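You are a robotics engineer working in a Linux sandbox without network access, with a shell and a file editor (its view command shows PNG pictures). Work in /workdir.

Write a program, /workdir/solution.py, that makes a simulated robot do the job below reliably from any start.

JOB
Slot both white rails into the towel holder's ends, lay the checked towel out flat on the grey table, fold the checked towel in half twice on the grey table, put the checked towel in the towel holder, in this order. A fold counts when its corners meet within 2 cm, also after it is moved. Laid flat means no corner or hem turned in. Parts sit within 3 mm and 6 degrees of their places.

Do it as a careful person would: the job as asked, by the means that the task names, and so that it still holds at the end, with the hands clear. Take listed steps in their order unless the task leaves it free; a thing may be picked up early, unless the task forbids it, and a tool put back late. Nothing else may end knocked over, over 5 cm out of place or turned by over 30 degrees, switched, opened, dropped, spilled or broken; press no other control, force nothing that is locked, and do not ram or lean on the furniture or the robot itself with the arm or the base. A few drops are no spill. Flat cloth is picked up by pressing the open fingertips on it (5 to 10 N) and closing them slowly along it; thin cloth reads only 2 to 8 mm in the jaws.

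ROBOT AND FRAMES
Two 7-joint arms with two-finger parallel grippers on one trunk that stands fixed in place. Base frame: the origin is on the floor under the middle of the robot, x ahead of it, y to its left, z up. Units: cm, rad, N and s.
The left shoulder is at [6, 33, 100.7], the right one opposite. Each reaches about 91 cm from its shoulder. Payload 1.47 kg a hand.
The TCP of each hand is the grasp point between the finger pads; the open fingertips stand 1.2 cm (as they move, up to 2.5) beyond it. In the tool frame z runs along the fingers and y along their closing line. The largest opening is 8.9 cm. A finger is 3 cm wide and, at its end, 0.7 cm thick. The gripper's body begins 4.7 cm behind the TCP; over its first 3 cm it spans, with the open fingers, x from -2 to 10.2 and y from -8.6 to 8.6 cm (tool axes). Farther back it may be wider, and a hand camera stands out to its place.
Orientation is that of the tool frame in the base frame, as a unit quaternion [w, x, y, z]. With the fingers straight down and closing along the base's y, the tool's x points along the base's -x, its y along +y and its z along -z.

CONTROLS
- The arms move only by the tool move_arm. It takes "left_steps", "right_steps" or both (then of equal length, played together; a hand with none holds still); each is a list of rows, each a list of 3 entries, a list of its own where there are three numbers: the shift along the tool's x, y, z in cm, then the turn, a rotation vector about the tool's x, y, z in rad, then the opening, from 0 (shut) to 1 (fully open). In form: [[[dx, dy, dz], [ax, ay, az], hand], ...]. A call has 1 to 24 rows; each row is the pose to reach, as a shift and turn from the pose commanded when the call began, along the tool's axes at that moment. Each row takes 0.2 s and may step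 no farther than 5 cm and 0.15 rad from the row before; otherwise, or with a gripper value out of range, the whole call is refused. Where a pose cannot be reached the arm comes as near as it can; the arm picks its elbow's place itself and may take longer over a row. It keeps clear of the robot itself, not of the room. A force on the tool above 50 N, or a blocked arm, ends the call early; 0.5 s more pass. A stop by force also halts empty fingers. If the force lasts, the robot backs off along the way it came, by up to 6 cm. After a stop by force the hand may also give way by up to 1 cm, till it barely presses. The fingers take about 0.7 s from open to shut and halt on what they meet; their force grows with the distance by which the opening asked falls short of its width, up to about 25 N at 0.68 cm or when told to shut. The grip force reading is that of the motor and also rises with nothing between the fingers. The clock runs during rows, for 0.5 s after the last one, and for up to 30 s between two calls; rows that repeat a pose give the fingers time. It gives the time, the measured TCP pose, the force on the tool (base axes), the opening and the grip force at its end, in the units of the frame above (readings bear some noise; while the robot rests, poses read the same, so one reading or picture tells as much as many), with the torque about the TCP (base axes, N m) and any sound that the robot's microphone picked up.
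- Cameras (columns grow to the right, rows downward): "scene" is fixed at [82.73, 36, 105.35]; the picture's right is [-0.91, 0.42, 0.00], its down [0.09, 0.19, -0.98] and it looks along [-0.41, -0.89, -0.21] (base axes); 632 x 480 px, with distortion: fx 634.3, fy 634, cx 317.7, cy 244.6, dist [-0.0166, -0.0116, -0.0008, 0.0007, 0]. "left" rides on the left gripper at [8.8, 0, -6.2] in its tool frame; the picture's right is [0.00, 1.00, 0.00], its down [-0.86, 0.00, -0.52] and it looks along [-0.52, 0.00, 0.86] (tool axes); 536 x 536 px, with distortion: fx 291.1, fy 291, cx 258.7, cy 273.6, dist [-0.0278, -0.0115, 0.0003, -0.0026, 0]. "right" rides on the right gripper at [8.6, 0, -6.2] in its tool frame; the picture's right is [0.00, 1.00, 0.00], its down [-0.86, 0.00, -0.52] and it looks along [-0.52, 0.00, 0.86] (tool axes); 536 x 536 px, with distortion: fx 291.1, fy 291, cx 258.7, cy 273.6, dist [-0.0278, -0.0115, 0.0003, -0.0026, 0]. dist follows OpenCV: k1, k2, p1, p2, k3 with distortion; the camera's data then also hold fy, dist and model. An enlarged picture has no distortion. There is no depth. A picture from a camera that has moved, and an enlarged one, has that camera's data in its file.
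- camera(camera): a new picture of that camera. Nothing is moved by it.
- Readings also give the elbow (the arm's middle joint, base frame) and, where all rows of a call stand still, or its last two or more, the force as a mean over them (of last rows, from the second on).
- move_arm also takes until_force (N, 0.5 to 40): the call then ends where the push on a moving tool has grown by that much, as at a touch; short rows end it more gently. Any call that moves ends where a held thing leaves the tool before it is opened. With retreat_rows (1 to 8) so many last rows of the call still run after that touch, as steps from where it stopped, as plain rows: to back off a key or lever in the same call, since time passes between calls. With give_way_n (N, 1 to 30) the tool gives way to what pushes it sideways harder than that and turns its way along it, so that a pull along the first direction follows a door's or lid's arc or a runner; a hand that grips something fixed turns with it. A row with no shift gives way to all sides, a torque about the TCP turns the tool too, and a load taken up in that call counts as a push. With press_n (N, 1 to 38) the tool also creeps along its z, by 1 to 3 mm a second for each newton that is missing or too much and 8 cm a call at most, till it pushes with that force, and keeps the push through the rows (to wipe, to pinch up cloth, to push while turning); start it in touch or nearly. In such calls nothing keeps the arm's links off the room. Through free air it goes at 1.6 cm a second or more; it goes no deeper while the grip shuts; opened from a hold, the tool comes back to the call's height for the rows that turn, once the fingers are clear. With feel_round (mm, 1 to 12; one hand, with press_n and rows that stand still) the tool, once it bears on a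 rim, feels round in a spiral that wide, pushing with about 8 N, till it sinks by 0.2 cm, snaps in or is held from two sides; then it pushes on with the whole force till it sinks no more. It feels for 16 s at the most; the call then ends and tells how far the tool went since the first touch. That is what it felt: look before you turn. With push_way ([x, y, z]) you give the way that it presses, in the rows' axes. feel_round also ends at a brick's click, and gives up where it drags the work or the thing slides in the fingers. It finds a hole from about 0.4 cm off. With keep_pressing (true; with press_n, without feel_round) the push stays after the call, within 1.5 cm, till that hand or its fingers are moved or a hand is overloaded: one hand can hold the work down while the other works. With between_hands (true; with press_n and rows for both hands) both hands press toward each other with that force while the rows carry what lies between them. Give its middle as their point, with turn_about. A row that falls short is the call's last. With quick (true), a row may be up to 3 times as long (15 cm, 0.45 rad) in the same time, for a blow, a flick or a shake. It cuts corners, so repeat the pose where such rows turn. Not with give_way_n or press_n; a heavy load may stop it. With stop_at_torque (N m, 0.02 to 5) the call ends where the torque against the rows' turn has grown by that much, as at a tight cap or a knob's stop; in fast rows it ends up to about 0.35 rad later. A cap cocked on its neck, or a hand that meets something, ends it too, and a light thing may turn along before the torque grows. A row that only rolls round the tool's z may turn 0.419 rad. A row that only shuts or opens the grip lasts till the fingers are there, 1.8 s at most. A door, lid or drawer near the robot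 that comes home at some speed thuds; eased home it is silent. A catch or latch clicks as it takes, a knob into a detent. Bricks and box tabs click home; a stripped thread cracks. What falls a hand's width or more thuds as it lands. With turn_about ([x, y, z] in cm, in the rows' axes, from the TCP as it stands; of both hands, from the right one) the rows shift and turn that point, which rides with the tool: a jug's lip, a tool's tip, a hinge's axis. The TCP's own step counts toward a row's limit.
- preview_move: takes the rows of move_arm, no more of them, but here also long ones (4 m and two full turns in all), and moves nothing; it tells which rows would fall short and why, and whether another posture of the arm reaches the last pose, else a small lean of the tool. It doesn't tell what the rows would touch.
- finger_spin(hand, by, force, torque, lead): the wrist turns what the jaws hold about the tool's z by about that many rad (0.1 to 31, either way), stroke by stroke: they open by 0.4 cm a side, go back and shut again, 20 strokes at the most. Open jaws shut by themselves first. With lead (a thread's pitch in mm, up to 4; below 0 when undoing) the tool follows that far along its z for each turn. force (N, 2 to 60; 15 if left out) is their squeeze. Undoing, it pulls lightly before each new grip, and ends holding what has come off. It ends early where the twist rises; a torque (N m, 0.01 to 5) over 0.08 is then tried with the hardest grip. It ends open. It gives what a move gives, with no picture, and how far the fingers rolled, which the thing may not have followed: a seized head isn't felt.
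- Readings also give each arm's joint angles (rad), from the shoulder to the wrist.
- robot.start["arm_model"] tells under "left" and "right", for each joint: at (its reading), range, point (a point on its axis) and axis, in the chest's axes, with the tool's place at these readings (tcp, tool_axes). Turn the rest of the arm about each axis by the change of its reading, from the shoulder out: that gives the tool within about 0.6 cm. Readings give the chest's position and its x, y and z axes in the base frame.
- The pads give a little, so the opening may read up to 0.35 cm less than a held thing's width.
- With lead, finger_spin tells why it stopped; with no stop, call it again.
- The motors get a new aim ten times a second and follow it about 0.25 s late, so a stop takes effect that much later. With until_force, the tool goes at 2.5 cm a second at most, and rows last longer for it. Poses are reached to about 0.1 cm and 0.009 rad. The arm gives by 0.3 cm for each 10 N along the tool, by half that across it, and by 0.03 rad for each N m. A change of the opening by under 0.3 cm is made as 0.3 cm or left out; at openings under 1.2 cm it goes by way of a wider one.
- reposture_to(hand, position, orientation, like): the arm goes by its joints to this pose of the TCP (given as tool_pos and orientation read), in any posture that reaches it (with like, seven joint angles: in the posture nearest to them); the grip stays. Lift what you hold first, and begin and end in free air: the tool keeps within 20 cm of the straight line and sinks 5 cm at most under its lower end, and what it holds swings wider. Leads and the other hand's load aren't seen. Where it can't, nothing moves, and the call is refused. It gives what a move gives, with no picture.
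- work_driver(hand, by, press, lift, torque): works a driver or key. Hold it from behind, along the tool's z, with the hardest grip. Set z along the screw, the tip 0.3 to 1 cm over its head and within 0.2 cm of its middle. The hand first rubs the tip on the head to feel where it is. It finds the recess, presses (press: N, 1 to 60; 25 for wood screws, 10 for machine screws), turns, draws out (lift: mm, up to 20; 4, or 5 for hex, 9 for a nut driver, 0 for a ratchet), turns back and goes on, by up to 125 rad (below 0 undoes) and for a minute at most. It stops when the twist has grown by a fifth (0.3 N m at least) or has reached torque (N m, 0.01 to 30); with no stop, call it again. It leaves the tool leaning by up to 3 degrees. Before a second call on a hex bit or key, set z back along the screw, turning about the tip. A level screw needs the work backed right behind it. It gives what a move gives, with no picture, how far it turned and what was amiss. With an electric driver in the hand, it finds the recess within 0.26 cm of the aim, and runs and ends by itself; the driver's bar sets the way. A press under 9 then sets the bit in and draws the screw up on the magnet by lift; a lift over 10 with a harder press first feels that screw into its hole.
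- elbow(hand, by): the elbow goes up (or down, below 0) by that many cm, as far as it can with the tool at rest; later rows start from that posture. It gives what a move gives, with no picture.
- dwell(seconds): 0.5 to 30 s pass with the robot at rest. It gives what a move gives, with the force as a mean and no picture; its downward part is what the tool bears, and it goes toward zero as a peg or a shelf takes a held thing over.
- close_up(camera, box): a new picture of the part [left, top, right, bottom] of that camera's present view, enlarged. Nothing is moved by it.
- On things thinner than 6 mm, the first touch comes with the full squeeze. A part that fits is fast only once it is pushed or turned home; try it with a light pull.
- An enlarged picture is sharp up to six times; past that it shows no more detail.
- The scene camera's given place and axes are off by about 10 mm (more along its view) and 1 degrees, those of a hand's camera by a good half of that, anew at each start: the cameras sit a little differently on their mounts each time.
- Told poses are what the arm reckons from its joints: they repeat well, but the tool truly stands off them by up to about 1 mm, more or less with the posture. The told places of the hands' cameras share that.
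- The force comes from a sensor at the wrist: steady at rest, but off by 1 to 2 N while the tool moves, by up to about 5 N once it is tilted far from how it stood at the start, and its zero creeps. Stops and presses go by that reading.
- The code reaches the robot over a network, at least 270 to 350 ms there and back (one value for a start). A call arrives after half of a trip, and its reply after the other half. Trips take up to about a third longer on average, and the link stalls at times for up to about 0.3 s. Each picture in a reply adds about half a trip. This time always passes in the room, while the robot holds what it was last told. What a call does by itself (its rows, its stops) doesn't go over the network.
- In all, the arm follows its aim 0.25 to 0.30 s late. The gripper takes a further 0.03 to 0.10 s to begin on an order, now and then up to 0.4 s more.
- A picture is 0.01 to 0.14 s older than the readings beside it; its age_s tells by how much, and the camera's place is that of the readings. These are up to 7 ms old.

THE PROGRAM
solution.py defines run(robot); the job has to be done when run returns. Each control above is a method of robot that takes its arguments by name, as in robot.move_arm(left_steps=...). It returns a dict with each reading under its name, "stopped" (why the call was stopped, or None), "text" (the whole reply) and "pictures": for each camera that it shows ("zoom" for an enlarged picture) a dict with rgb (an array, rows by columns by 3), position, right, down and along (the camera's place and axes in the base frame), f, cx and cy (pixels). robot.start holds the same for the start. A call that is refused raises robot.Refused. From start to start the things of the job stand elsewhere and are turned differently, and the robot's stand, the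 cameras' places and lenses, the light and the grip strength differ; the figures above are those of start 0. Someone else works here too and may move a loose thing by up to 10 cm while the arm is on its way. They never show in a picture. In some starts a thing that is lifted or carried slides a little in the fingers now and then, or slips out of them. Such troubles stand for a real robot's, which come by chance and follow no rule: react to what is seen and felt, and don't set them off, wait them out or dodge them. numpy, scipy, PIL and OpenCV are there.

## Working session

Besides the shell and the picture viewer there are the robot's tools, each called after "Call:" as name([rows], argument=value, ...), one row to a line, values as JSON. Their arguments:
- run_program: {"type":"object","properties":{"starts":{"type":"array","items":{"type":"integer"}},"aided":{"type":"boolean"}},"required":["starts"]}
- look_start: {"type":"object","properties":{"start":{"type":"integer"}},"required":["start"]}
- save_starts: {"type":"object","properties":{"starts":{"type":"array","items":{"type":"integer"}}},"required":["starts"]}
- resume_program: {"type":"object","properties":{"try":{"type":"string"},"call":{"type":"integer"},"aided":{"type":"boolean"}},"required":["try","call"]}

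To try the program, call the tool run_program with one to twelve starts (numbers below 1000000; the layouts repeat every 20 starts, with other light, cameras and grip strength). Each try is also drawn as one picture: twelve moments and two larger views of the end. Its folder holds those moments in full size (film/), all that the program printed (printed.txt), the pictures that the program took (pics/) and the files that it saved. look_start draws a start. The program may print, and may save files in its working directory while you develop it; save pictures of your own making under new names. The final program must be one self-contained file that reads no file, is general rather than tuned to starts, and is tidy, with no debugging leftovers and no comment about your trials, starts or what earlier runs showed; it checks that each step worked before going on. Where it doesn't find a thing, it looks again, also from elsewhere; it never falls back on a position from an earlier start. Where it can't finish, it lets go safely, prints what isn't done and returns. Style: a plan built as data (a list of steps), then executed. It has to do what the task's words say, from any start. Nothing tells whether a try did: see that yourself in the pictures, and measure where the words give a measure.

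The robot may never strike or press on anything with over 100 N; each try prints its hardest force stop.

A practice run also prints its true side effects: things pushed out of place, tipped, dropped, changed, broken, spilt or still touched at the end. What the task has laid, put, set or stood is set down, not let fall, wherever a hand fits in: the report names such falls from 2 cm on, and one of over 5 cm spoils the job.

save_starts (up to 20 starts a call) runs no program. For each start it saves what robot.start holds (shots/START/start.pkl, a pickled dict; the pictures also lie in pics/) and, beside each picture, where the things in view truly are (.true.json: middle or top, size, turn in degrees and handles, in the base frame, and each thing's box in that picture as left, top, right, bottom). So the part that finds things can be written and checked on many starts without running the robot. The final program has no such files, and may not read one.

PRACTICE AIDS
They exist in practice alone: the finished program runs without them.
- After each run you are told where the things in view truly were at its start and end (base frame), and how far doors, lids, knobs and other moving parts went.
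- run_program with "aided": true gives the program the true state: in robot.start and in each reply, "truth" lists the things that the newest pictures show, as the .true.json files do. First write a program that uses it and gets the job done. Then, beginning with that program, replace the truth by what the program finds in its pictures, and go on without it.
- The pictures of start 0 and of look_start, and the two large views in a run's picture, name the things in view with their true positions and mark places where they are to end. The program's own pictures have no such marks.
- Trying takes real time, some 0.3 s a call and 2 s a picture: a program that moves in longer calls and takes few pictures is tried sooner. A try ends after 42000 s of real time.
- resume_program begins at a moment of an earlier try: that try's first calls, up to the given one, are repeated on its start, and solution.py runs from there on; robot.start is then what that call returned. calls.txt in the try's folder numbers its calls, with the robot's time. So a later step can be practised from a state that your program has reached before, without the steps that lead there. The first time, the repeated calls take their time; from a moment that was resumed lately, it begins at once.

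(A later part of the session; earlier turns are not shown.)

```bash
cd /workdir; cat src/60_towel.py
```

```text
# ---------------------------------------------------------------- spreading the towel

SIDE = {"left": 1, "right": -1}
PRESS = 7.0
PINCH_GAP, PINCH_DEPTH, PINCH_INSET = 4.3, 4.1, 1.7
CORNER_DEPTH = {"left": 3.3, "right": PINCH_DEPTH}
HOVER_Z = TABLE_Z + 9
CORNER_DROP, HEM_DROP = 52.0, 47.0
CLOSEST_LOW, CLOSEST_HIGH, UPRIGHT_REACH = 22.0, 13.0, 70.5
EASY_TWIST, DRAG_HALF, BLUNT = 1.7, 14.0, 0.75
ONE_LAYER, ONE_FOLD, MANY_LAYERS = 0.09, 0.17, 0.65
CAMERAS_INWARD = {"left": PI / 2, "right": 3 * PI / 2}
Needs = collections.namedtuple("Needs", "turns zones spans")
LANE = Needs((-0.05, 0.55), (("anything", 5, (24, 24, 17, 17)), ("low things", 6, (24, 24, 17, 17)), ("tall things", 2, (9, 28, 19, 19))),
             ((SHOULDER["left"], (22, 12), 46, 74), (SHOULDER["right"], (22, -12), 46, 74)))


class TowelHands:
    """The ways in which the hands take cloth up and let it go. turns holds each hand's yaw against the way ahead."""

    def __init__(self, arms):
        self.arms = arms
        self.turns = dict.fromkeys(HANDS, PI)

    def pair(self, spot, half, height, lean=0.0, gap=0.0):
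        """Both hands side by side across a spot, their fingertips so high over the table.

        They lean ahead alike: by the given angle, or as far as the reach of either needs.
        """
        points, way = {hand: at_height(spot.at(0, SIDE[hand] * half), TABLE_Z + height) for hand in HANDS}, heading(spot.angle)
        needed = max(lean_to_reach(hand, points[hand] + [0, 0, 2.5], way=way) @ way for hand in HANDS)
        return {hand: fingertips_at(hand, points[hand], spot.angle + self.turns[hand], gap, max(lean, min(needed, 0.8)) * way)
                for hand in HANDS}

    def work_jaws(self, hands, gaps, **options):
        """Takes the jaws through these openings; opening jaws keep their tips at one height."""
        start = {hand: (self.arms.pos(hand), self.arms.axes(hand)) for hand in hands}
        self.arms.play([{hand: (pos + axes[:, 2] * max(tip_length(gaps[0]) - tip_length(gap), 0), axes, gap)
                         for hand, (pos, axes) in start.items()} for gap in gaps], **options)

    def descend(self, leg, ground=TABLE_Z):
        """Lowers the hands to the cloth; they stop where they meet something."""
        if not self.arms.go(leg, step=1.2, until_force=8) and max(self.arms.fingertips(hand)[2] for hand in leg) > ground + 3:
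            self.raise_hands(leg)
            raise Missed("the fingers met something on their way to the towel")

    def pinch(self, places, gap, least=ONE_FOLD, most=math.inf, ground=TABLE_Z):
        """Presses the open fingertips on the cloth and closes them along it. places maps hands to a point and a yaw."""
        def over(z):
            return {hand: fingertips_at(hand, at_height(point, z), yaw, gap) for hand, (point, yaw) in places.items()}

        arms = self.arms
        arms.go(over(HOVER_Z), rest=1)
        self.descend(over(TABLE_Z + 0.4), ground)
        self.work_jaws(places, [gap, *np.linspace(gap, 1.4, 6), 0.0], press_n=PRESS)
        log("pinch", [(hand, arms.fingertips(hand), arms.width(hand), arms.force(hand)[2], arms.here(hand).lean) for hand in places])
        if any(excess(arms.width(hand), least, most) for hand in places):
            self.unpinch(places, gap, HOVER_Z)
            raise Missed("a pinch caught too little cloth or too much")
        arms.holding |= set(places)

    def unpinch(self, hands, gap, z=HOVER_Z + 6):
        """Opens the jaws while they press, which draws the pinched ridge flat again, and lifts the hands."""
        self.arms.holding -= set(hands)
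        self.work_jaws(hands, [0.0] * 3 + [*np.linspace(1.4, gap, 7), gap], press_n=PRESS)
        self.raise_hands(hands, z)

    def move(self, *legs, **options):
        """Moves with cloth in the jaws, and makes sure that it is still there."""
        whole_way = self.arms.go(*legs, **options)
        log("  moved", self.arms.readings["t"], [(hand, self.arms.fingertips(hand), self.arms.width(hand)) for hand in sorted(self.arms.holding)])
        if any(self.arms.width(hand) < 0.07 for hand in self.arms.holding):
            raise Slipped("the towel has left the jaws")
        return whole_way

    def release(self, hands):
        self.arms.holding -= set(hands)
        self.arms.go({hand: self.arms.shifted(hand, 0, PINCH_GAP) for hand in hands})
        self.raise_hands(hands)

    def raise_hands(self, hands, z=HOVER_Z + 6):
        arms = self.arms
        arms.go({hand: arms.shifted(hand, np.array([0, 0, max(0.0, z - arms.fingertips(hand)[2])])) for hand in hands})

    def swing(self, stroke, rows=6):
        """Swings the hanging towel by this stroke and back, in so many rows, so that corners caught in its folds fall out."""
        start = {hand: (self.arms.pos(hand), self.arms.axes(hand)) for hand in self.arms.holding}
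        self.arms.play([{hand: (pos + at_height(stroke * (1 - math.cos(phase)) / 2, 0), axes, 0.0) for hand, (pos, axes) in start.items()}
                        for phase in np.arange(1, 3 * rows + 1) * 2 * PI / rows], quick=True)
        self.arms.call("dwell", seconds=1.0)


class Spreader(TowelHands):
    """Finds the towel, opens it out and lays it flat."""

    def __init__(self, arms, eye):
        super().__init__(arms)
        self.eye = eye
        self.holder = self.table = self.lane = self.where = self.cloth = self.half = None
        self.strung_out = False

    def survey(self, holder):
        """Finds the towel and the free part of the table, and chooses the lane in which it is to lie."""
        middle = np.array([52.0, holder.centre[1] + 40])
        views = [self.eye.look(middle + [0, aside], 55) for aside in (-10, 14)]
        self.holder, self.table = holder, Table(views, middle, holder)
        self.lane = next(self.table.spots(*LANE))
        self.where = self.lane.centre

    def follow(self, holder):
        """Surveys the table afresh if the holder has been moved."""
        if np.linalg.norm(holder.to_world(BOX_CORNERS * HOLDER_SIZE)[:, None] - self.holder.to_world(BOX_CORNERS * HOLDER_SIZE), axis=2).min(1).max() > 1.5:
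            self.survey(holder)

    def observe(self, distance=46, z=CLOTH_Z):
        """The whole towel as seen from above; it is looked for all round where it was last."""
        self.arms.park(["left"])
        others = [self.lane.centre, self.holder.centre[:2], self.lane.at(-10, 25), self.lane.at(20), self.lane.at(-20)]
        for _ in range(8):
            try:
                view = self.eye.look(self.where, distance)
                cloth = Cloth(view, self.where, self.table.edge, z)
                dump("cloth", (view, self.where))
            except Trouble:
                if not others:
                    raise
                self.where, distance = others.pop(0), 55
                continue
            self.where = cloth.centre
            if not len(cloth.cut_at):
                self.cloth = cloth
                log("cloth", cloth.centre, cloth.area, [round(c.flaw, 1) for c in cloth.corners()[:4]])
                return cloth
            self.where, distance = 0.8 * cloth.centre + 0.2 * cloth.cut_at.mean(0), min(distance + 5, 58)
        raise Trouble("the towel could not be brought into view")

    def glance(self, point, height):
        """The towel near a point, seen from the right while the left hand holds it."""
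        self.arms.go({"right": fingertips_at("right", at_height(point + [0, -2], TABLE_Z + height), PI / 2, FULL_GAP)}, rest=1)
        view = self.eye.snap()
        dump("cloth", (view, point))
        truth()
        return Cloth(view, point, self.table.edge)

    def corner_grips(self, hand, corner, extra):
        """The ways to pinch a corner, each a cost, a point, a yaw and the turn that then points the cloth at the other hand.

        The jaws close along an edge, as the weave runs.
        """
        lane, lead, other = self.lane, corner.inward, self.arms.here(HANDS[hand == "left"])
        if hand == "right":
            lead = max([lead, *corner.edges], key=lambda way: way @ (self.arms.fingertips("left")[:2] - corner.tip))
        for (along, across), half_turns in itertools.product((corner.edges, corner.edges[::-1]), (0, 1)):
            point = corner.tip + (CORNER_DEPTH[hand] + extra / 2) * along + (PINCH_INSET + extra) * across
            yaw = nearest_turn(angle_of(along) - PI / 2 + half_turns * PI, easy_yaw(hand, point), 2 * PI)
            aim = fingertips_at(hand, at_height(point, TABLE_Z), yaw, PINCH_GAP)
            tight = 1 - self.table.room(Spot(point, yaw).border(10.5, 4, 7.5, 7.5), "tall things").min()
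            far = stretch(hand, aim.pos, orientation(yaw, aim.lean)) - WRIST_RANGE
            crowded = 12 - math.dist(point - LENS[0] * heading(yaw), other.pos[:2] - LENS[0] * heading(other.yaw))
            easy = easy_yaw(hand, lane.at(-8, SIDE[hand] * 14))
            wanted = nearest_turn(yaw + lane.angle - SIDE[hand] * PI / 2 - angle_of(lead), easy if hand == "left" else yaw, 2 * PI)
            held = np.clip(wanted, easy - EASY_TWIST, easy + EASY_TWIST)
            yield (0.15 * (yaw - easy_yaw(hand, point))**2 + 12 * abs(aim.lean @ along) +
                   1.5 * aim.lean @ aim.lean + max(tight, 0) + max(far, 0) + max(crowded, 0) / 3 + max(2 - self.table.room(point), 0) +
                   abs(wanted - held) + 0.3 * abs(along @ lead)), point, yaw, held - lane.angle

    def pinch_corner(self, hand, find_corners, complaint):
        """Pinches the handiest corner that is found. After a miss it looks again, tries another way and asks less of the grip."""
        tried = []
        for extra, least, most in ((0.0, ONE_FOLD, MANY_LAYERS), (0.0, ONE_LAYER, MANY_LAYERS), (1.2, ONE_LAYER, math.inf)):
            ways = [(2 * corner.flaw + cost + sum(4 * math.cos(yaw - old_yaw)**2 + 1 for old, old_yaw in tried if math.dist(old, point) < 7),
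                     point, yaw, turn)
                    for corner in find_corners() for cost, point, yaw, turn in self.corner_grips(hand, corner, extra)]
            if not ways:
                raise Trouble(complaint)
            cost, point, yaw, self.turns[hand] = min(ways, key=lambda way: way[0])
            log("grip", hand, cost, point, yaw, self.turns[hand])
            with contextlib.suppress(Missed, OutOfReach):
                return self.pinch({hand: (point, yaw)}, PINCH_GAP, least, most)
            self.raise_hands([hand])
            tried.append((point, yaw))
        raise Trouble("the towel's corner cannot be pinched")

    def tips(self, hand, point, height):
        return {hand: fingertips_at(hand, at_height(point, TABLE_Z + height), self.lane.angle + self.turns[hand], 0.0)}

    def abreast(self, ahead, half, height):
        return self.pair(self.lane.moved(ahead), half, height)

    def distances(self, spot, half):
        """How far the hands would be from their shoulders, on either side of a spot."""
        return [np.linalg.norm(spot.at(0, SIDE[hand] * half) - SHOULDER[hand][:2]) for hand in HANDS]

    def nearest(self, ahead, half, least):
        """The place along the lane, no nearer than ahead, that keeps both hands so far from their shoulders."""
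        while min(self.distances(self.lane.moved(ahead), half)) < least:
            ahead += 1
        return ahead

    def fetch(self, cloth):
        """Brings a towel that has fallen in or by the holder back to the lane."""
        arms = self.arms
        points, depth = cloth.chart.points[cloth.mask], ndimage.distance_transform_edt(cloth.mask)[cloth.mask]
        to_rim = abs((abs(self.holder.to_local(at_height(points, TABLE_Z))[:, :2]) - HOLDER_SIZE[:2] / 2).max(1))
        point = points[np.argmax(np.minimum(depth * cloth.chart.cell, 4) + np.minimum(to_rim, 8))]
        self.pinch({"right": (point, closing_yaw("right", point, heading(self.holder.angle)))}, 6.0, ground=RIM_Z)
        self.turns["right"] = PI
        self.move({"right": arms.shifted("right", np.array([0, 0, 45]))}, self.tips("right", self.lane.at(-5, -5), 48), step=3)
        self.put_down()

    def heap_corners(self):
        """The corners of the towel as it lies. If it has been strung out, the end that hung lowest is a true one."""
        cloth = self.observe()
        if (abs(self.holder.to_local(at_height(cloth.centre, TABLE_Z))[:2]) < HOLDER_SIZE[:2] / 2 + 6).all():
            self.fetch(cloth)
            cloth = self.observe()
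        self.arms.park(["right"])
        corners, tail = cloth.corners(), cloth.tip_toward(-heading(self.lane.angle))
        return corners + [replace(tail, flaw=min(tail.flaw, 0.4) if self.strung_out else 9.0)]

    def take_corner(self):
        self.pinch_corner("left", self.heap_corners, "no corner of the towel is in sight")
        self.strung_out = False

    def swing_by_corner(self, hand):
        middle = self.lane.at(-6)
        stroke = 24 * SIDE[hand] * left_of(outward(hand, middle))
        self.move({hand: self.arms.shifted(hand, np.array([0, 0, 12]))}, self.tips(hand, middle - stroke / 2, CORNER_DROP + 5), step=3, rest=1)
        self.swing(stroke)

    def take_diagonal(self):
        """Hangs the towel from the left hand, brushes its lowest corner along the table and takes that with the right."""
        line = Spot(self.lane.at(-9, -3), self.lane.angle + 1.1).moved(26)
        self.swing_by_corner("left")
        self.move(self.tips("left", line.at(-39), CORNER_DROP + 4), step=2.5, rest=3)
        self.move(self.tips("left", line.at(-37), CORNER_DROP), self.tips("left", line.at(-21), CORNER_DROP - 6),
                  self.tips("left", line.centre, 28), step=2.5)

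        def tail():
            corner = self.glance(line.at(-28), 22).tip_toward(-heading(line.angle))
            log("tail", corner.tip, corner.flaw, np.linalg.norm(corner.tip - line.centre))
            return [corner] if math.dist(corner.tip, line.centre) > 22 else []

        self.pinch_corner("right", tail, "the towel does not hang from a corner")

    def tauten(self, spot):
        """Draws the hands apart till the cloth between them pulls; gives half of a span that is just short of that."""
        self.move({"right": self.arms.shifted("right", np.array([0, 0, 8]))}, self.pair(spot, 11.3, 32), step=3)
        self.move(self.pair(spot, 26, 32), step=0.5, until_force=4)
        span = np.linalg.norm(self.arms.fingertips("left") - self.arms.fingertips("right"))
        log("taut", span, self.arms.force("left"), self.arms.force("right"))
        return span / 2 - 0.5

    def lay_flaps(self, spot):
        """Lays the two corners that hang between the hands on the table, and frees the right hand."""
        line = spot.moved(0, self.half - 24.5)
        self.move(self.pair(line.moved(10), self.half, 37), step=2.5, rest=1)
        truth('scene')
        self.swing(-9 * heading(line.angle), 4)
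        self.move(self.pair(line.moved(18), self.half, 33), step=2, rest=2)
        truth('scene')
        self.move(*[self.pair(line.moved(ahead), self.half, height) for ahead, height in ((-3, 22), (-14, 11))], step=2.5)
        with contextlib.suppress(OutOfReach):
            self.move({**self.tips("left", spot.at(-13, 24), 11), **self.tips("right", spot.at(-15, -11), 2)}, step=2.5)
        self.release(["right"])

    def take_hem(self):
        """Stretches the diagonal, and then trades the right hand's corner for the one next to the left hand's."""
        spot = self.lane.moved(self.nearest(-21, 11, CLOSEST_LOW) + 15)

        def next_corner():
            corners = self.glance(spot.at(4, 3), 30).corners()
            log("flaps", [(np.round(spot.locate(c.tip), 1), c.flaw) for c in corners[:5]])
            return [corner for corner in corners if corner.flaw < 4 and np.linalg.norm(corner.tip - spot.at(2, 9)) < 9]

        self.half = self.tauten(spot)
        if self.half > TOWEL_WIDTH / 2:
            self.lay_flaps(spot)
            self.pinch_corner("right", next_corner, "no corner lies next to the held one")
            self.half = self.tauten(spot)
        if excess(self.half, TOWEL_WIDTH / 2 - 6.5, TOWEL_WIDTH / 2):
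            raise Trouble("the corners in hand do not end one hem")

    def hang(self):
        """Lifts the towel clear by both hands and swings it out."""
        self.move(self.abreast(self.nearest(-24, self.half, CLOSEST_LOW) + 14, self.half, HEM_DROP + 2), step=3, rest=1)
        self.swing(-14 * heading(self.lane.angle))

    def lay_back(self):
        """Lays the towel down toward the robot, so that its free hem lies open; the rest piles up at the lane's near end."""
        half, lane = self.half, self.lane
        self.hang()
        start = self.farthest(half, 73)
        run = min(start - 20 - self.nearest(-26, half, CLOSEST_LOW), 36)
        path = [(start - 20, 38), (start - 20 - run, 38 - run), (start - 20 - run + min(36 - run, 6), 2)]
        self.move(self.abreast(start, half, HEM_DROP), step=2.5, rest=3)
        truth('scene')
        self.move(*[self.abreast(ahead, half, height) for ahead, height in path], step=2.5)
        self.release(HANDS)
        self.where = lane.at(start - 17 - run / 2)

    def drag(self, spot, half, distance):
        """Presses the closed fingertips on the cloth beside a spot, and draws it so far ahead."""
        def over(ahead, height, wider=0):
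            return self.pair(spot.moved(ahead), half + wider, height)

        self.turns = dict(CAMERAS_INWARD)
        self.arms.go(over(-5, 20, 3), over(0, 7), rest=1)
        self.descend(over(0, 0.4))
        self.arms.step_through([over(ahead, 0.1) for ahead in [0, 0, *np.linspace(0, distance, min(8 + round(abs(distance)), 22))]], press_n=PRESS)
        log("dragged", [(hand, self.arms.fingertips(hand), self.arms.force(hand), self.arms.here(hand).lean) for hand in HANDS])
        self.raise_hands(HANDS)
        self.where = self.where + distance * heading(spot.angle)

    def farthest(self, half, reach):
        """The last place along the lane that keeps both hands within this reach of their shoulders."""
        return max(ahead for ahead in range(-20, 27) if max(self.distances(self.lane.moved(ahead), half)) < reach)

    def lay_away(self, aside):
        """Lays the towel down away from the robot, and undoes the pinches by opening the jaws while they press.

        aside is how far the middle between the hands lies to the left of the towel's.
        """
        def at(ahead, height, lean=0.0):
            return self.pair(self.lane.moved(ahead, aside), self.half, height, lean)

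        start = self.nearest(-33, self.half, CLOSEST_HIGH)
        end = min(self.farthest(self.half, UPRIGHT_REACH - 2), max(start + 47, 15))
        self.move(at(start, 45), step=2, rest=3)
        self.move(at(start + 2, 42), at(start + 14, 36.5), at(end - 1, 3.2, 0.6), step=2.5)
        self.move(at(end - 1.6, 0.6, 0.6), at(end, 0.5, 0.45), at(end, 0.4), step=0.8)
        truth('scene')
        self.unpinch(HANDS, PINCH_GAP + 0.5)
        self.where = self.lane.at(end - 19)

    def inset(self, cloth, hem, hand):
        """How far from the towel's side a hand pinches the hem: farther in if that corner is turned in or lies by something."""
        corner = hem.moved(0, SIDE[hand] * TOWEL_WIDTH / 2)
        for inset in PINCH_INSET + np.array([0, 2.7, 4.7])[int(cloth.gap_to(corner.centre) > 1.2):]:
            if self.table.room(corner.moved(-PINCH_DEPTH, -SIDE[hand] * inset).border(4, 4, 1.5, 1.5), "low things").min() > 0.9:
                break
        return inset

    def take_far_hem(self):
        """Lifts the towel by its far hem; gives how far the middle between the hands lies to the left of the hem's.

        A hem beyond the upright hands' reach is drawn nearer first.
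        """
        for _ in range(4):
            hem = self.cloth.hem_toward(heading(self.lane.angle))
            if hem is None:
                raise Trouble("the towel's far hem does not lie open")
            insets = {hand: self.inset(self.cloth, hem, hand) for hand in HANDS}
            aside = (insets["right"] - insets["left"]) / 2
            spot, half = hem.moved(-PINCH_DEPTH, aside), (TOWEL_WIDTH - sum(insets.values())) / 2
            self.half, self.turns = half - 0.2, dict(CAMERAS_INWARD)
            beyond = max(self.distances(spot, half)) - UPRIGHT_REACH
            log("relay", hem.centre, hem.angle, insets, beyond)
            if beyond > 0:
                self.drag(hem.moved(-15), DRAG_HALF - 1.5, -1.1 * beyond - 3)
            else:
                self.arms.go(self.pair(spot.moved(-5), half + 2, 20, gap=PINCH_GAP))
                with contextlib.suppress(Missed):
                    self.pinch({hand: (spot.at(0, SIDE[hand] * half), spot.angle + self.turns[hand]) for hand in HANDS}, PINCH_GAP)
                    self.move(self.pair(spot.moved(-5), self.half, 12), step=3)
                    return aside
            self.observe()
        raise Trouble("the towel's far hem cannot be pinched")

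    def relay(self):
        """Takes the towel by its far hem and lays it out."""
        aside = self.take_far_hem()
        self.hang()
        self.lay_away(aside)

    def turn_over(self):
        """Lays the towel down on its other face, so that what was tucked under comes to lie on top."""
        log("turn over")
        self.take_far_hem()
        self.lay_back()

    def far_hem(self):
        """The middle of the laid towel's far hem, facing outward, and how far a part of that hem lags behind."""
        cloth = self.cloth
        right, left = sorted(sorted(cloth.quadrangle()[0], key=lambda corner: self.lane.locate(corner)[0])[2:],
                             key=lambda corner: self.lane.locate(corner)[1])
        hem = Spot((left + right) / 2, angle_of(left - right) - PI / 2)
        right, *between, left = (cloth.outline[np.argsort(np.linalg.norm(cloth.outline - hem.at(0, aside), axis=1))[:20]].mean(0)
                                 for aside in np.linspace(-DRAG_HALF, DRAG_HALF, 9))
        hem = Spot((left + right) / 2, angle_of(left - right) - PI / 2)
        if math.cos(hem.angle - self.lane.angle) < 0.9:
            raise Missed("the towel lies askew")
        log("far hem", hem.centre, hem.angle, np.linalg.norm(left - right), [hem.locate(point)[0] for point in between])
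        return hem, -min(hem.locate(point)[0] for point in between)

    def smooth(self):
        """Draws the towel straight, and to the middle of the lane, by the very edge of its far hem."""
        hem = self.far_hem()[0]
        slack = TOWEL_LENGTH - side_lengths(self.cloth.quadrangle()[0])[::2].min()
        short = TOWEL_LENGTH / 2 - self.lane.locate(hem.centre)[0]
        log("smooth", slack, short)
        self.drag(hem.moved(-0.8), DRAG_HALF, np.clip(max(short, slack + 2), 3, 16))

    def uncurl(self):
        """If a part of the far hem stands up, draws the towel back, so that it falls over outward."""
        hem, lag = self.far_hem()
        if lag > 0.55:
            self.drag(hem.moved(-15), DRAG_HALF - 1.5, -4.5)
        else:
            self.smooth()

    def flick(self, spot):
        """Passes a fingertip outward closely over a corner, so that a tip that is turned in on top is laid over."""
        def cost(hand, yaw):
            room = self.table.room(Spot(spot.centre, yaw).border(10.5, 4, 7.5, 7.5), "tall things").min()
            return (excess(math.dist(spot.centre, SHOULDER[hand][:2]), 30, UPRIGHT_REACH - 5) + max(1 - room, 0) +
                    abs(nearest_turn(yaw - easy_yaw(hand, spot.centre), 0, 2 * PI)))

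        hand, yaw = min(itertools.product(HANDS, (spot.angle + PI / 2, spot.angle - PI / 2)), key=lambda way: cost(*way))

        def over(ahead, height):
            return {hand: fingertips_at(hand, at_height(spot.at(ahead), TABLE_Z + height), yaw, 0.0)}

        self.arms.park([HANDS[hand == "left"]])
        self.arms.go(over(-5, 15), over(-5, 5))
        self.descend(over(-5, 0.45))
        log("flick", hand, spot.centre, self.arms.fingertips(hand), self.arms.here(hand).lean)
        log(peek(at_height(spot.centre, 75), 30, 'flick'))
        self.arms.go(over(-0.4, 0.45), step=0.6, until_force=5)
        self.descend(over(-0.4, 0.05))

    def turn_out_corners(self):
        corners = self.cloth.quadrangle()[0]
        for corner, before, after in zip(corners, np.roll(corners, 1, 0), np.roll(corners, -1, 0)):
            if BLUNT - 0.1 < self.cloth.gap_to(corner) < 3:
                with contextlib.suppress(OutOfReach):
                    self.flick(Spot(corner, angle_of(unit(corner - before) + unit(corner - after))))
                self.raise_hands(HANDS)

    def is_flat(self):
        corners, stray = self.observe().quadrangle()
        truth()
        log("flat?", side_lengths(corners), stray, [self.cloth.gap_to(corner) for corner in corners], corners.ravel())
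        return stray < BLUNT and (abs(side_lengths(corners) - [TOWEL_LENGTH + 0.15, TOWEL_WIDTH] * 2) < [0.65, 0.9] * 2).all()

    def lay_flat(self):
        """Lays the towel down and smooths it, again and again, till it is seen to be flat."""
        remedies = ([self.relay, self.uncurl, self.smooth, self.turn_out_corners, self.turn_over] * 3)[:-1]
        while not self.is_flat():
            if not remedies:
                raise Trouble("the towel does not come to lie flat")
            with contextlib.suppress(Missed):
                remedies.pop(0)()

    def string_out(self, hand):
        """Lays the towel that hangs from this hand along the lane, so that its lowest end lies open."""
        start = self.nearest(-27, 0, CLOSEST_LOW)
        end = max(ahead for ahead in range(-20, 21) if np.linalg.norm(self.lane.at(ahead) - SHOULDER[hand][:2]) < 82)
        self.swing_by_corner(hand)
        self.move(self.tips(hand, self.lane.at(start), CORNER_DROP + 4), step=2.5, rest=3)
        self.move(*[self.tips(hand, self.lane.at(ahead), height)
                    for ahead, height in ((start + 2, CORNER_DROP), (start + 18, CORNER_DROP - 7), (end, 2.5))], step=2.5)
        self.strung_out = True

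    def put_down(self):
        """Frees the hands. If one still holds the towel, it first strings it out in the lane."""
        arms = self.arms
        keepers = [hand for hand in HANDS if hand in arms.holding and arms.width(hand) > 0.07][:1]
        arms.holding = set(keepers)
        others = [hand for hand in HANDS if hand not in keepers]
        self.release(others)
        arms.park(others)
        self.where, self.turns = self.lane.centre, dict.fromkeys(HANDS, PI)
        for hand in keepers:
            with contextlib.suppress(Slipped, OutOfReach):
                self.string_out(hand)
            self.release([hand])
        arms.park(keepers)
```

```bash
cd /workdir; cat src/80_stow.py
```

```text
# ---------------------------------------------------------------- putting the folded towel in the holder

PACKET_LENGTH, PACKET_WIDTH, PACKET_THICKNESS = TOWEL_LENGTH / 2, TOWEL_WIDTH / 2, 0.3
SLIDE_PRESS, SLIDE_LEAD, GATE_GAP = 4.0, 3.5, 4.2
SCOOP_DEPTH, SCOOP_OUTSIDE, FOUR_LAYERS = 4.4, 1.5, (0.36, 1.05)
TOW_HEIGHT, TOW_LEAN, TOW_LENGTH = 9.0, -0.15, 12.0
TAIL_HOME, TAIL_RADIUS = 7.6, 8.0


def packet_border(spot):
    return spot.border(PACKET_LENGTH / 2, PACKET_LENGTH / 2, PACKET_WIDTH / 2, PACKET_WIDTH / 2)


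def handier_turn(spots):
    """How far the right wrist must twist to close the jaws along each of these spots, and its yaw against them."""
    return min((max(abs(nearest_turn(spot.angle + turn - easy_yaw("right", spot.centre), 0, 2 * PI)) for spot in spots), turn)
               for turn in (PI / 2, -PI / 2))


@dataclass
class Route:
    """How the folded towel is towed to its home: it comes in askew by bend, and its tail follows an arc."""
    home: Spot
    bend: float

    def tail(self, share):
        """Where the part that trails on the ground is, with this share of the bend still to go."""
        bend = share * self.bend
        return Spot(self.home.at(TAIL_HOME + TAIL_RADIUS * abs(math.sin(bend)), math.copysign(TAIL_RADIUS * (1 - math.cos(bend)), bend)),
                    self.home.angle + bend)

    def gate(self):
        """Where the towel lies before the holder when the tow begins."""
        entry = self.tail(1)
        rim = max(entry.locate(corner)[0] for corner in rectangle(self.home.centre, self.home.angle, *HOLDER_SIZE[:2]))
        return entry.moved(rim + GATE_GAP + PACKET_LENGTH / 2)

    def tow(self):
        """The hand's places on the way, each with a height and a lean."""
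        end = self.home.moved(SCOOP_DEPTH - PACKET_LENGTH / 2)
        return ([(self.tail(1).moved(-3), TOW_HEIGHT, TOW_LEAN)] +
                [(self.tail(share).moved(share - 1 - TOW_LENGTH), TOW_HEIGHT - 2 + 2 * share, TOW_LEAN) for share in np.linspace(1, 0, 6)] +
                [(end.moved(0.3), 3.0, 0.0), (end.moved(-0.2), 1.5, 0.0)])


class Stower(TowelHands):
    """Tows the folded towel into the holder. Its loose end never hangs, so that its layers stay as they are.

    Its spots face from the towel's closed edge, where all layers are joined, to that loose end.
    """

    def __init__(self, arms, folder, work):
        super().__init__(arms)
        self.folder, self.spreader, self.work = folder, folder.spreader, work
        self.route = None
        self.deeper = itertools.cycle((0.0, -0.45, 0.45))

    def confirm_holder(self):
        self.work.confirm()
        self.spreader.follow(self.work.holder)

    def slide_path(self, gate):
        start = self.folder.packet
        swing = nearest_turn(gate.angle - start.angle, 0, 2 * PI)
        return [Spot(start.centre + share * (gate.centre - start.centre), start.angle + share * swing) for share in np.linspace(0, 1, 7)]

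    def route_cost(self, route):
        table, gate = self.spreader.table, route.gate()
        path, edge = self.slide_path(gate), gate.moved(SCOOP_DEPTH / 2 - PACKET_LENGTH / 2)
        spans = [math.dist(point, SHOULDER["right"][:2]) for point in (gate.at(-SLIDE_LEAD), edge.centre)]
        twist = max(handier_turn(path)[0], handier_turn([edge] + [spot for spot, _, _ in route.tow()])[0])
        crowded = max(max(1 - table.room(packet_border(spot), "low things").min(),
                          -table.room(spot.moved(-SLIDE_LEAD).border(9, 9, 11, 11), "tall things").min(), 0) for spot in path[1:])
        return (3 * route.bend**2 + excess(np.array(spans), 25, UPRIGHT_REACH - 1).max()**2 / 2 + 20 * max(twist - 2.2, 0) + 5 * crowded +
                max(1 - table.room(packet_border(gate)).min(), 0)**2 / 4)

    def slide(self, gate):
        """Presses the open fingertips on the towel, and slides it over the table to the gate."""
        arms, path = self.arms, self.slide_path(gate)
        turn = handier_turn(path)[1]

        def over(spot, z):
            return {"right": fingertips_at("right", at_height(spot.at(-SLIDE_LEAD), z), spot.angle + turn, FULL_GAP)}

        arms.go(over(path[0], HOVER_Z), rest=1)
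        self.descend(over(path[0], TABLE_Z + 1.0))
        arms.step_through([over(path[0], TABLE_Z + 0.6)] * 4, press_n=SLIDE_PRESS)
        arms.go(*[over(spot, arms.fingertips("right")[2]) for spot in path[1:]], step=1.5, press_n=SLIDE_PRESS)
        log("slid", arms.fingertips("right"), arms.force("right"), arms.here("right").lean)
        self.raise_hands(["right"])
        self.spreader.where, self.folder.packet = gate.centre, gate

    def line_up(self):
        """Chooses the route into the holder, and slides the towel till it is seen to lie at its gate."""
        holder = self.work.holder
        self.route = min((Route(Spot(holder.centre[:2], holder.angle + half_turns * PI), bend)
                          for half_turns in (0, 1) for bend in np.linspace(-1.5, 1.5, 61)), key=self.route_cost)
        gate = self.route.gate()
        log("route", self.route.home.centre, math.degrees(self.route.home.angle), self.route.bend, gate.centre, self.route_cost(self.route))
        for _ in range(4):
            packet = self.folder.packet
            log("at gate?", gate.locate(packet.centre), nearest_turn(packet.angle - gate.angle, 0, 2 * PI))
            if math.dist(packet.centre, gate.centre) < 1.2 and math.cos(packet.angle - gate.angle) > 0.995:
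                return
            self.slide(gate)
            self.folder.check(QUARTER)
        raise Trouble("the folded towel does not follow the hand")

    def scoop(self):
        """Gathers all layers at the closed edge into the right hand: one finger pins them, the other comes from outside."""
        arms, wide, edge = self.arms, SCOOP_DEPTH + SCOOP_OUTSIDE, self.folder.packet.moved(next(self.deeper) - PACKET_LENGTH / 2)
        self.turns["right"] = turn = handier_turn([edge] + [spot for spot, _, _ in self.route.tow()])[1]

        def pose(gap, z):
            """The hand tilts so that the outer finger is on the table while the inner one is on the cloth."""
            thickness = np.interp(gap, [2, wide - 1.5], [PACKET_THICKNESS + 0.15, PACKET_THICKNESS])
            return {"right": fingertips_at("right", at_height(edge.at(SCOOP_DEPTH - gap / 2), z), edge.angle + turn, gap,
                                           math.asin(thickness / (gap + FINGER_THICKNESS)) * heading(edge.angle))}

        arms.go(pose(wide, HOVER_Z), rest=1)
        self.descend(pose(wide, TABLE_Z + 0.4))
        arms.step_through([pose(gap, TABLE_Z) for gap in [wide] * 4 + [*np.linspace(wide, 1.3, 13)[1:]]], press_n=PRESS)
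        log("scooping", arms.fingertips("right"), arms.width("right"), arms.force("right"), arms.here("right").lean)
        self.work_jaws(["right"], [0.0], press_n=PRESS)
        log("scoop", arms.fingertips("right"), arms.width("right"))
        truth('scene')
        if excess(arms.width("right"), *FOUR_LAYERS):
            self.let_go(edge.moved(SCOOP_DEPTH), 0.5)
            raise Missed("the jaws did not catch the layers of the folded towel neatly")
        arms.holding.add("right")

    def towing(self, spot, height, lean=0.0, gap=0.0):
        return {"right": fingertips_at("right", at_height(spot.centre, TABLE_Z + height), spot.angle + self.turns["right"], gap,
                                       lean * heading(spot.angle))}

    def let_go(self, spot, height):
        """Opens the jaws with the inner finger standing still, so that the gathered edge unrolls."""
        self.arms.holding.clear()
        self.arms.go(self.towing(spot, height), *[self.towing(spot.moved(-gap / 2), height, gap=gap) for gap in np.linspace(1.3, 4.8, 6)], rest=2)
        self.raise_hands(["right"])

    def tow(self):
        grip, path = self.folder.packet.moved(SCOOP_DEPTH - PACKET_LENGTH / 2), self.route.tow()
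        self.move(self.towing(grip.moved(-0.3), 3), self.towing(grip.moved(-3), TOW_HEIGHT, TOW_LEAN), step=1.5, rest=1)
        truth('scene')
        self.move(*[self.towing(*place) for place in path[:2]], step=1.5)
        truth('scene')
        self.move(*[self.towing(*place) for place in path[2:]], step=1.4, rest=1)
        log("stow force", self.arms.force("right"))
        truth('scene')
        self.let_go(*path[-1][:2])
        self.spreader.where, self.folder.packet = self.route.home.centre, self.route.home

    def check(self):
        """Sees that the towel lies inside the holder, still folded."""
        self.folder.check(STOWED)
        log("in holder", self.route.home.locate(self.folder.packet.centre), self.folder.packet.angle - self.route.home.angle)
        corners = at_height(self.spreader.cloth.quadrangle()[0], FLOOR_Z)
        if (abs(self.work.holder.to_local(corners)[:, :2]) > [SLOT_OFFSET, HOLDER_SIZE[1] / 2]).any():
            raise Trouble("the towel is not wholly inside the holder")
```

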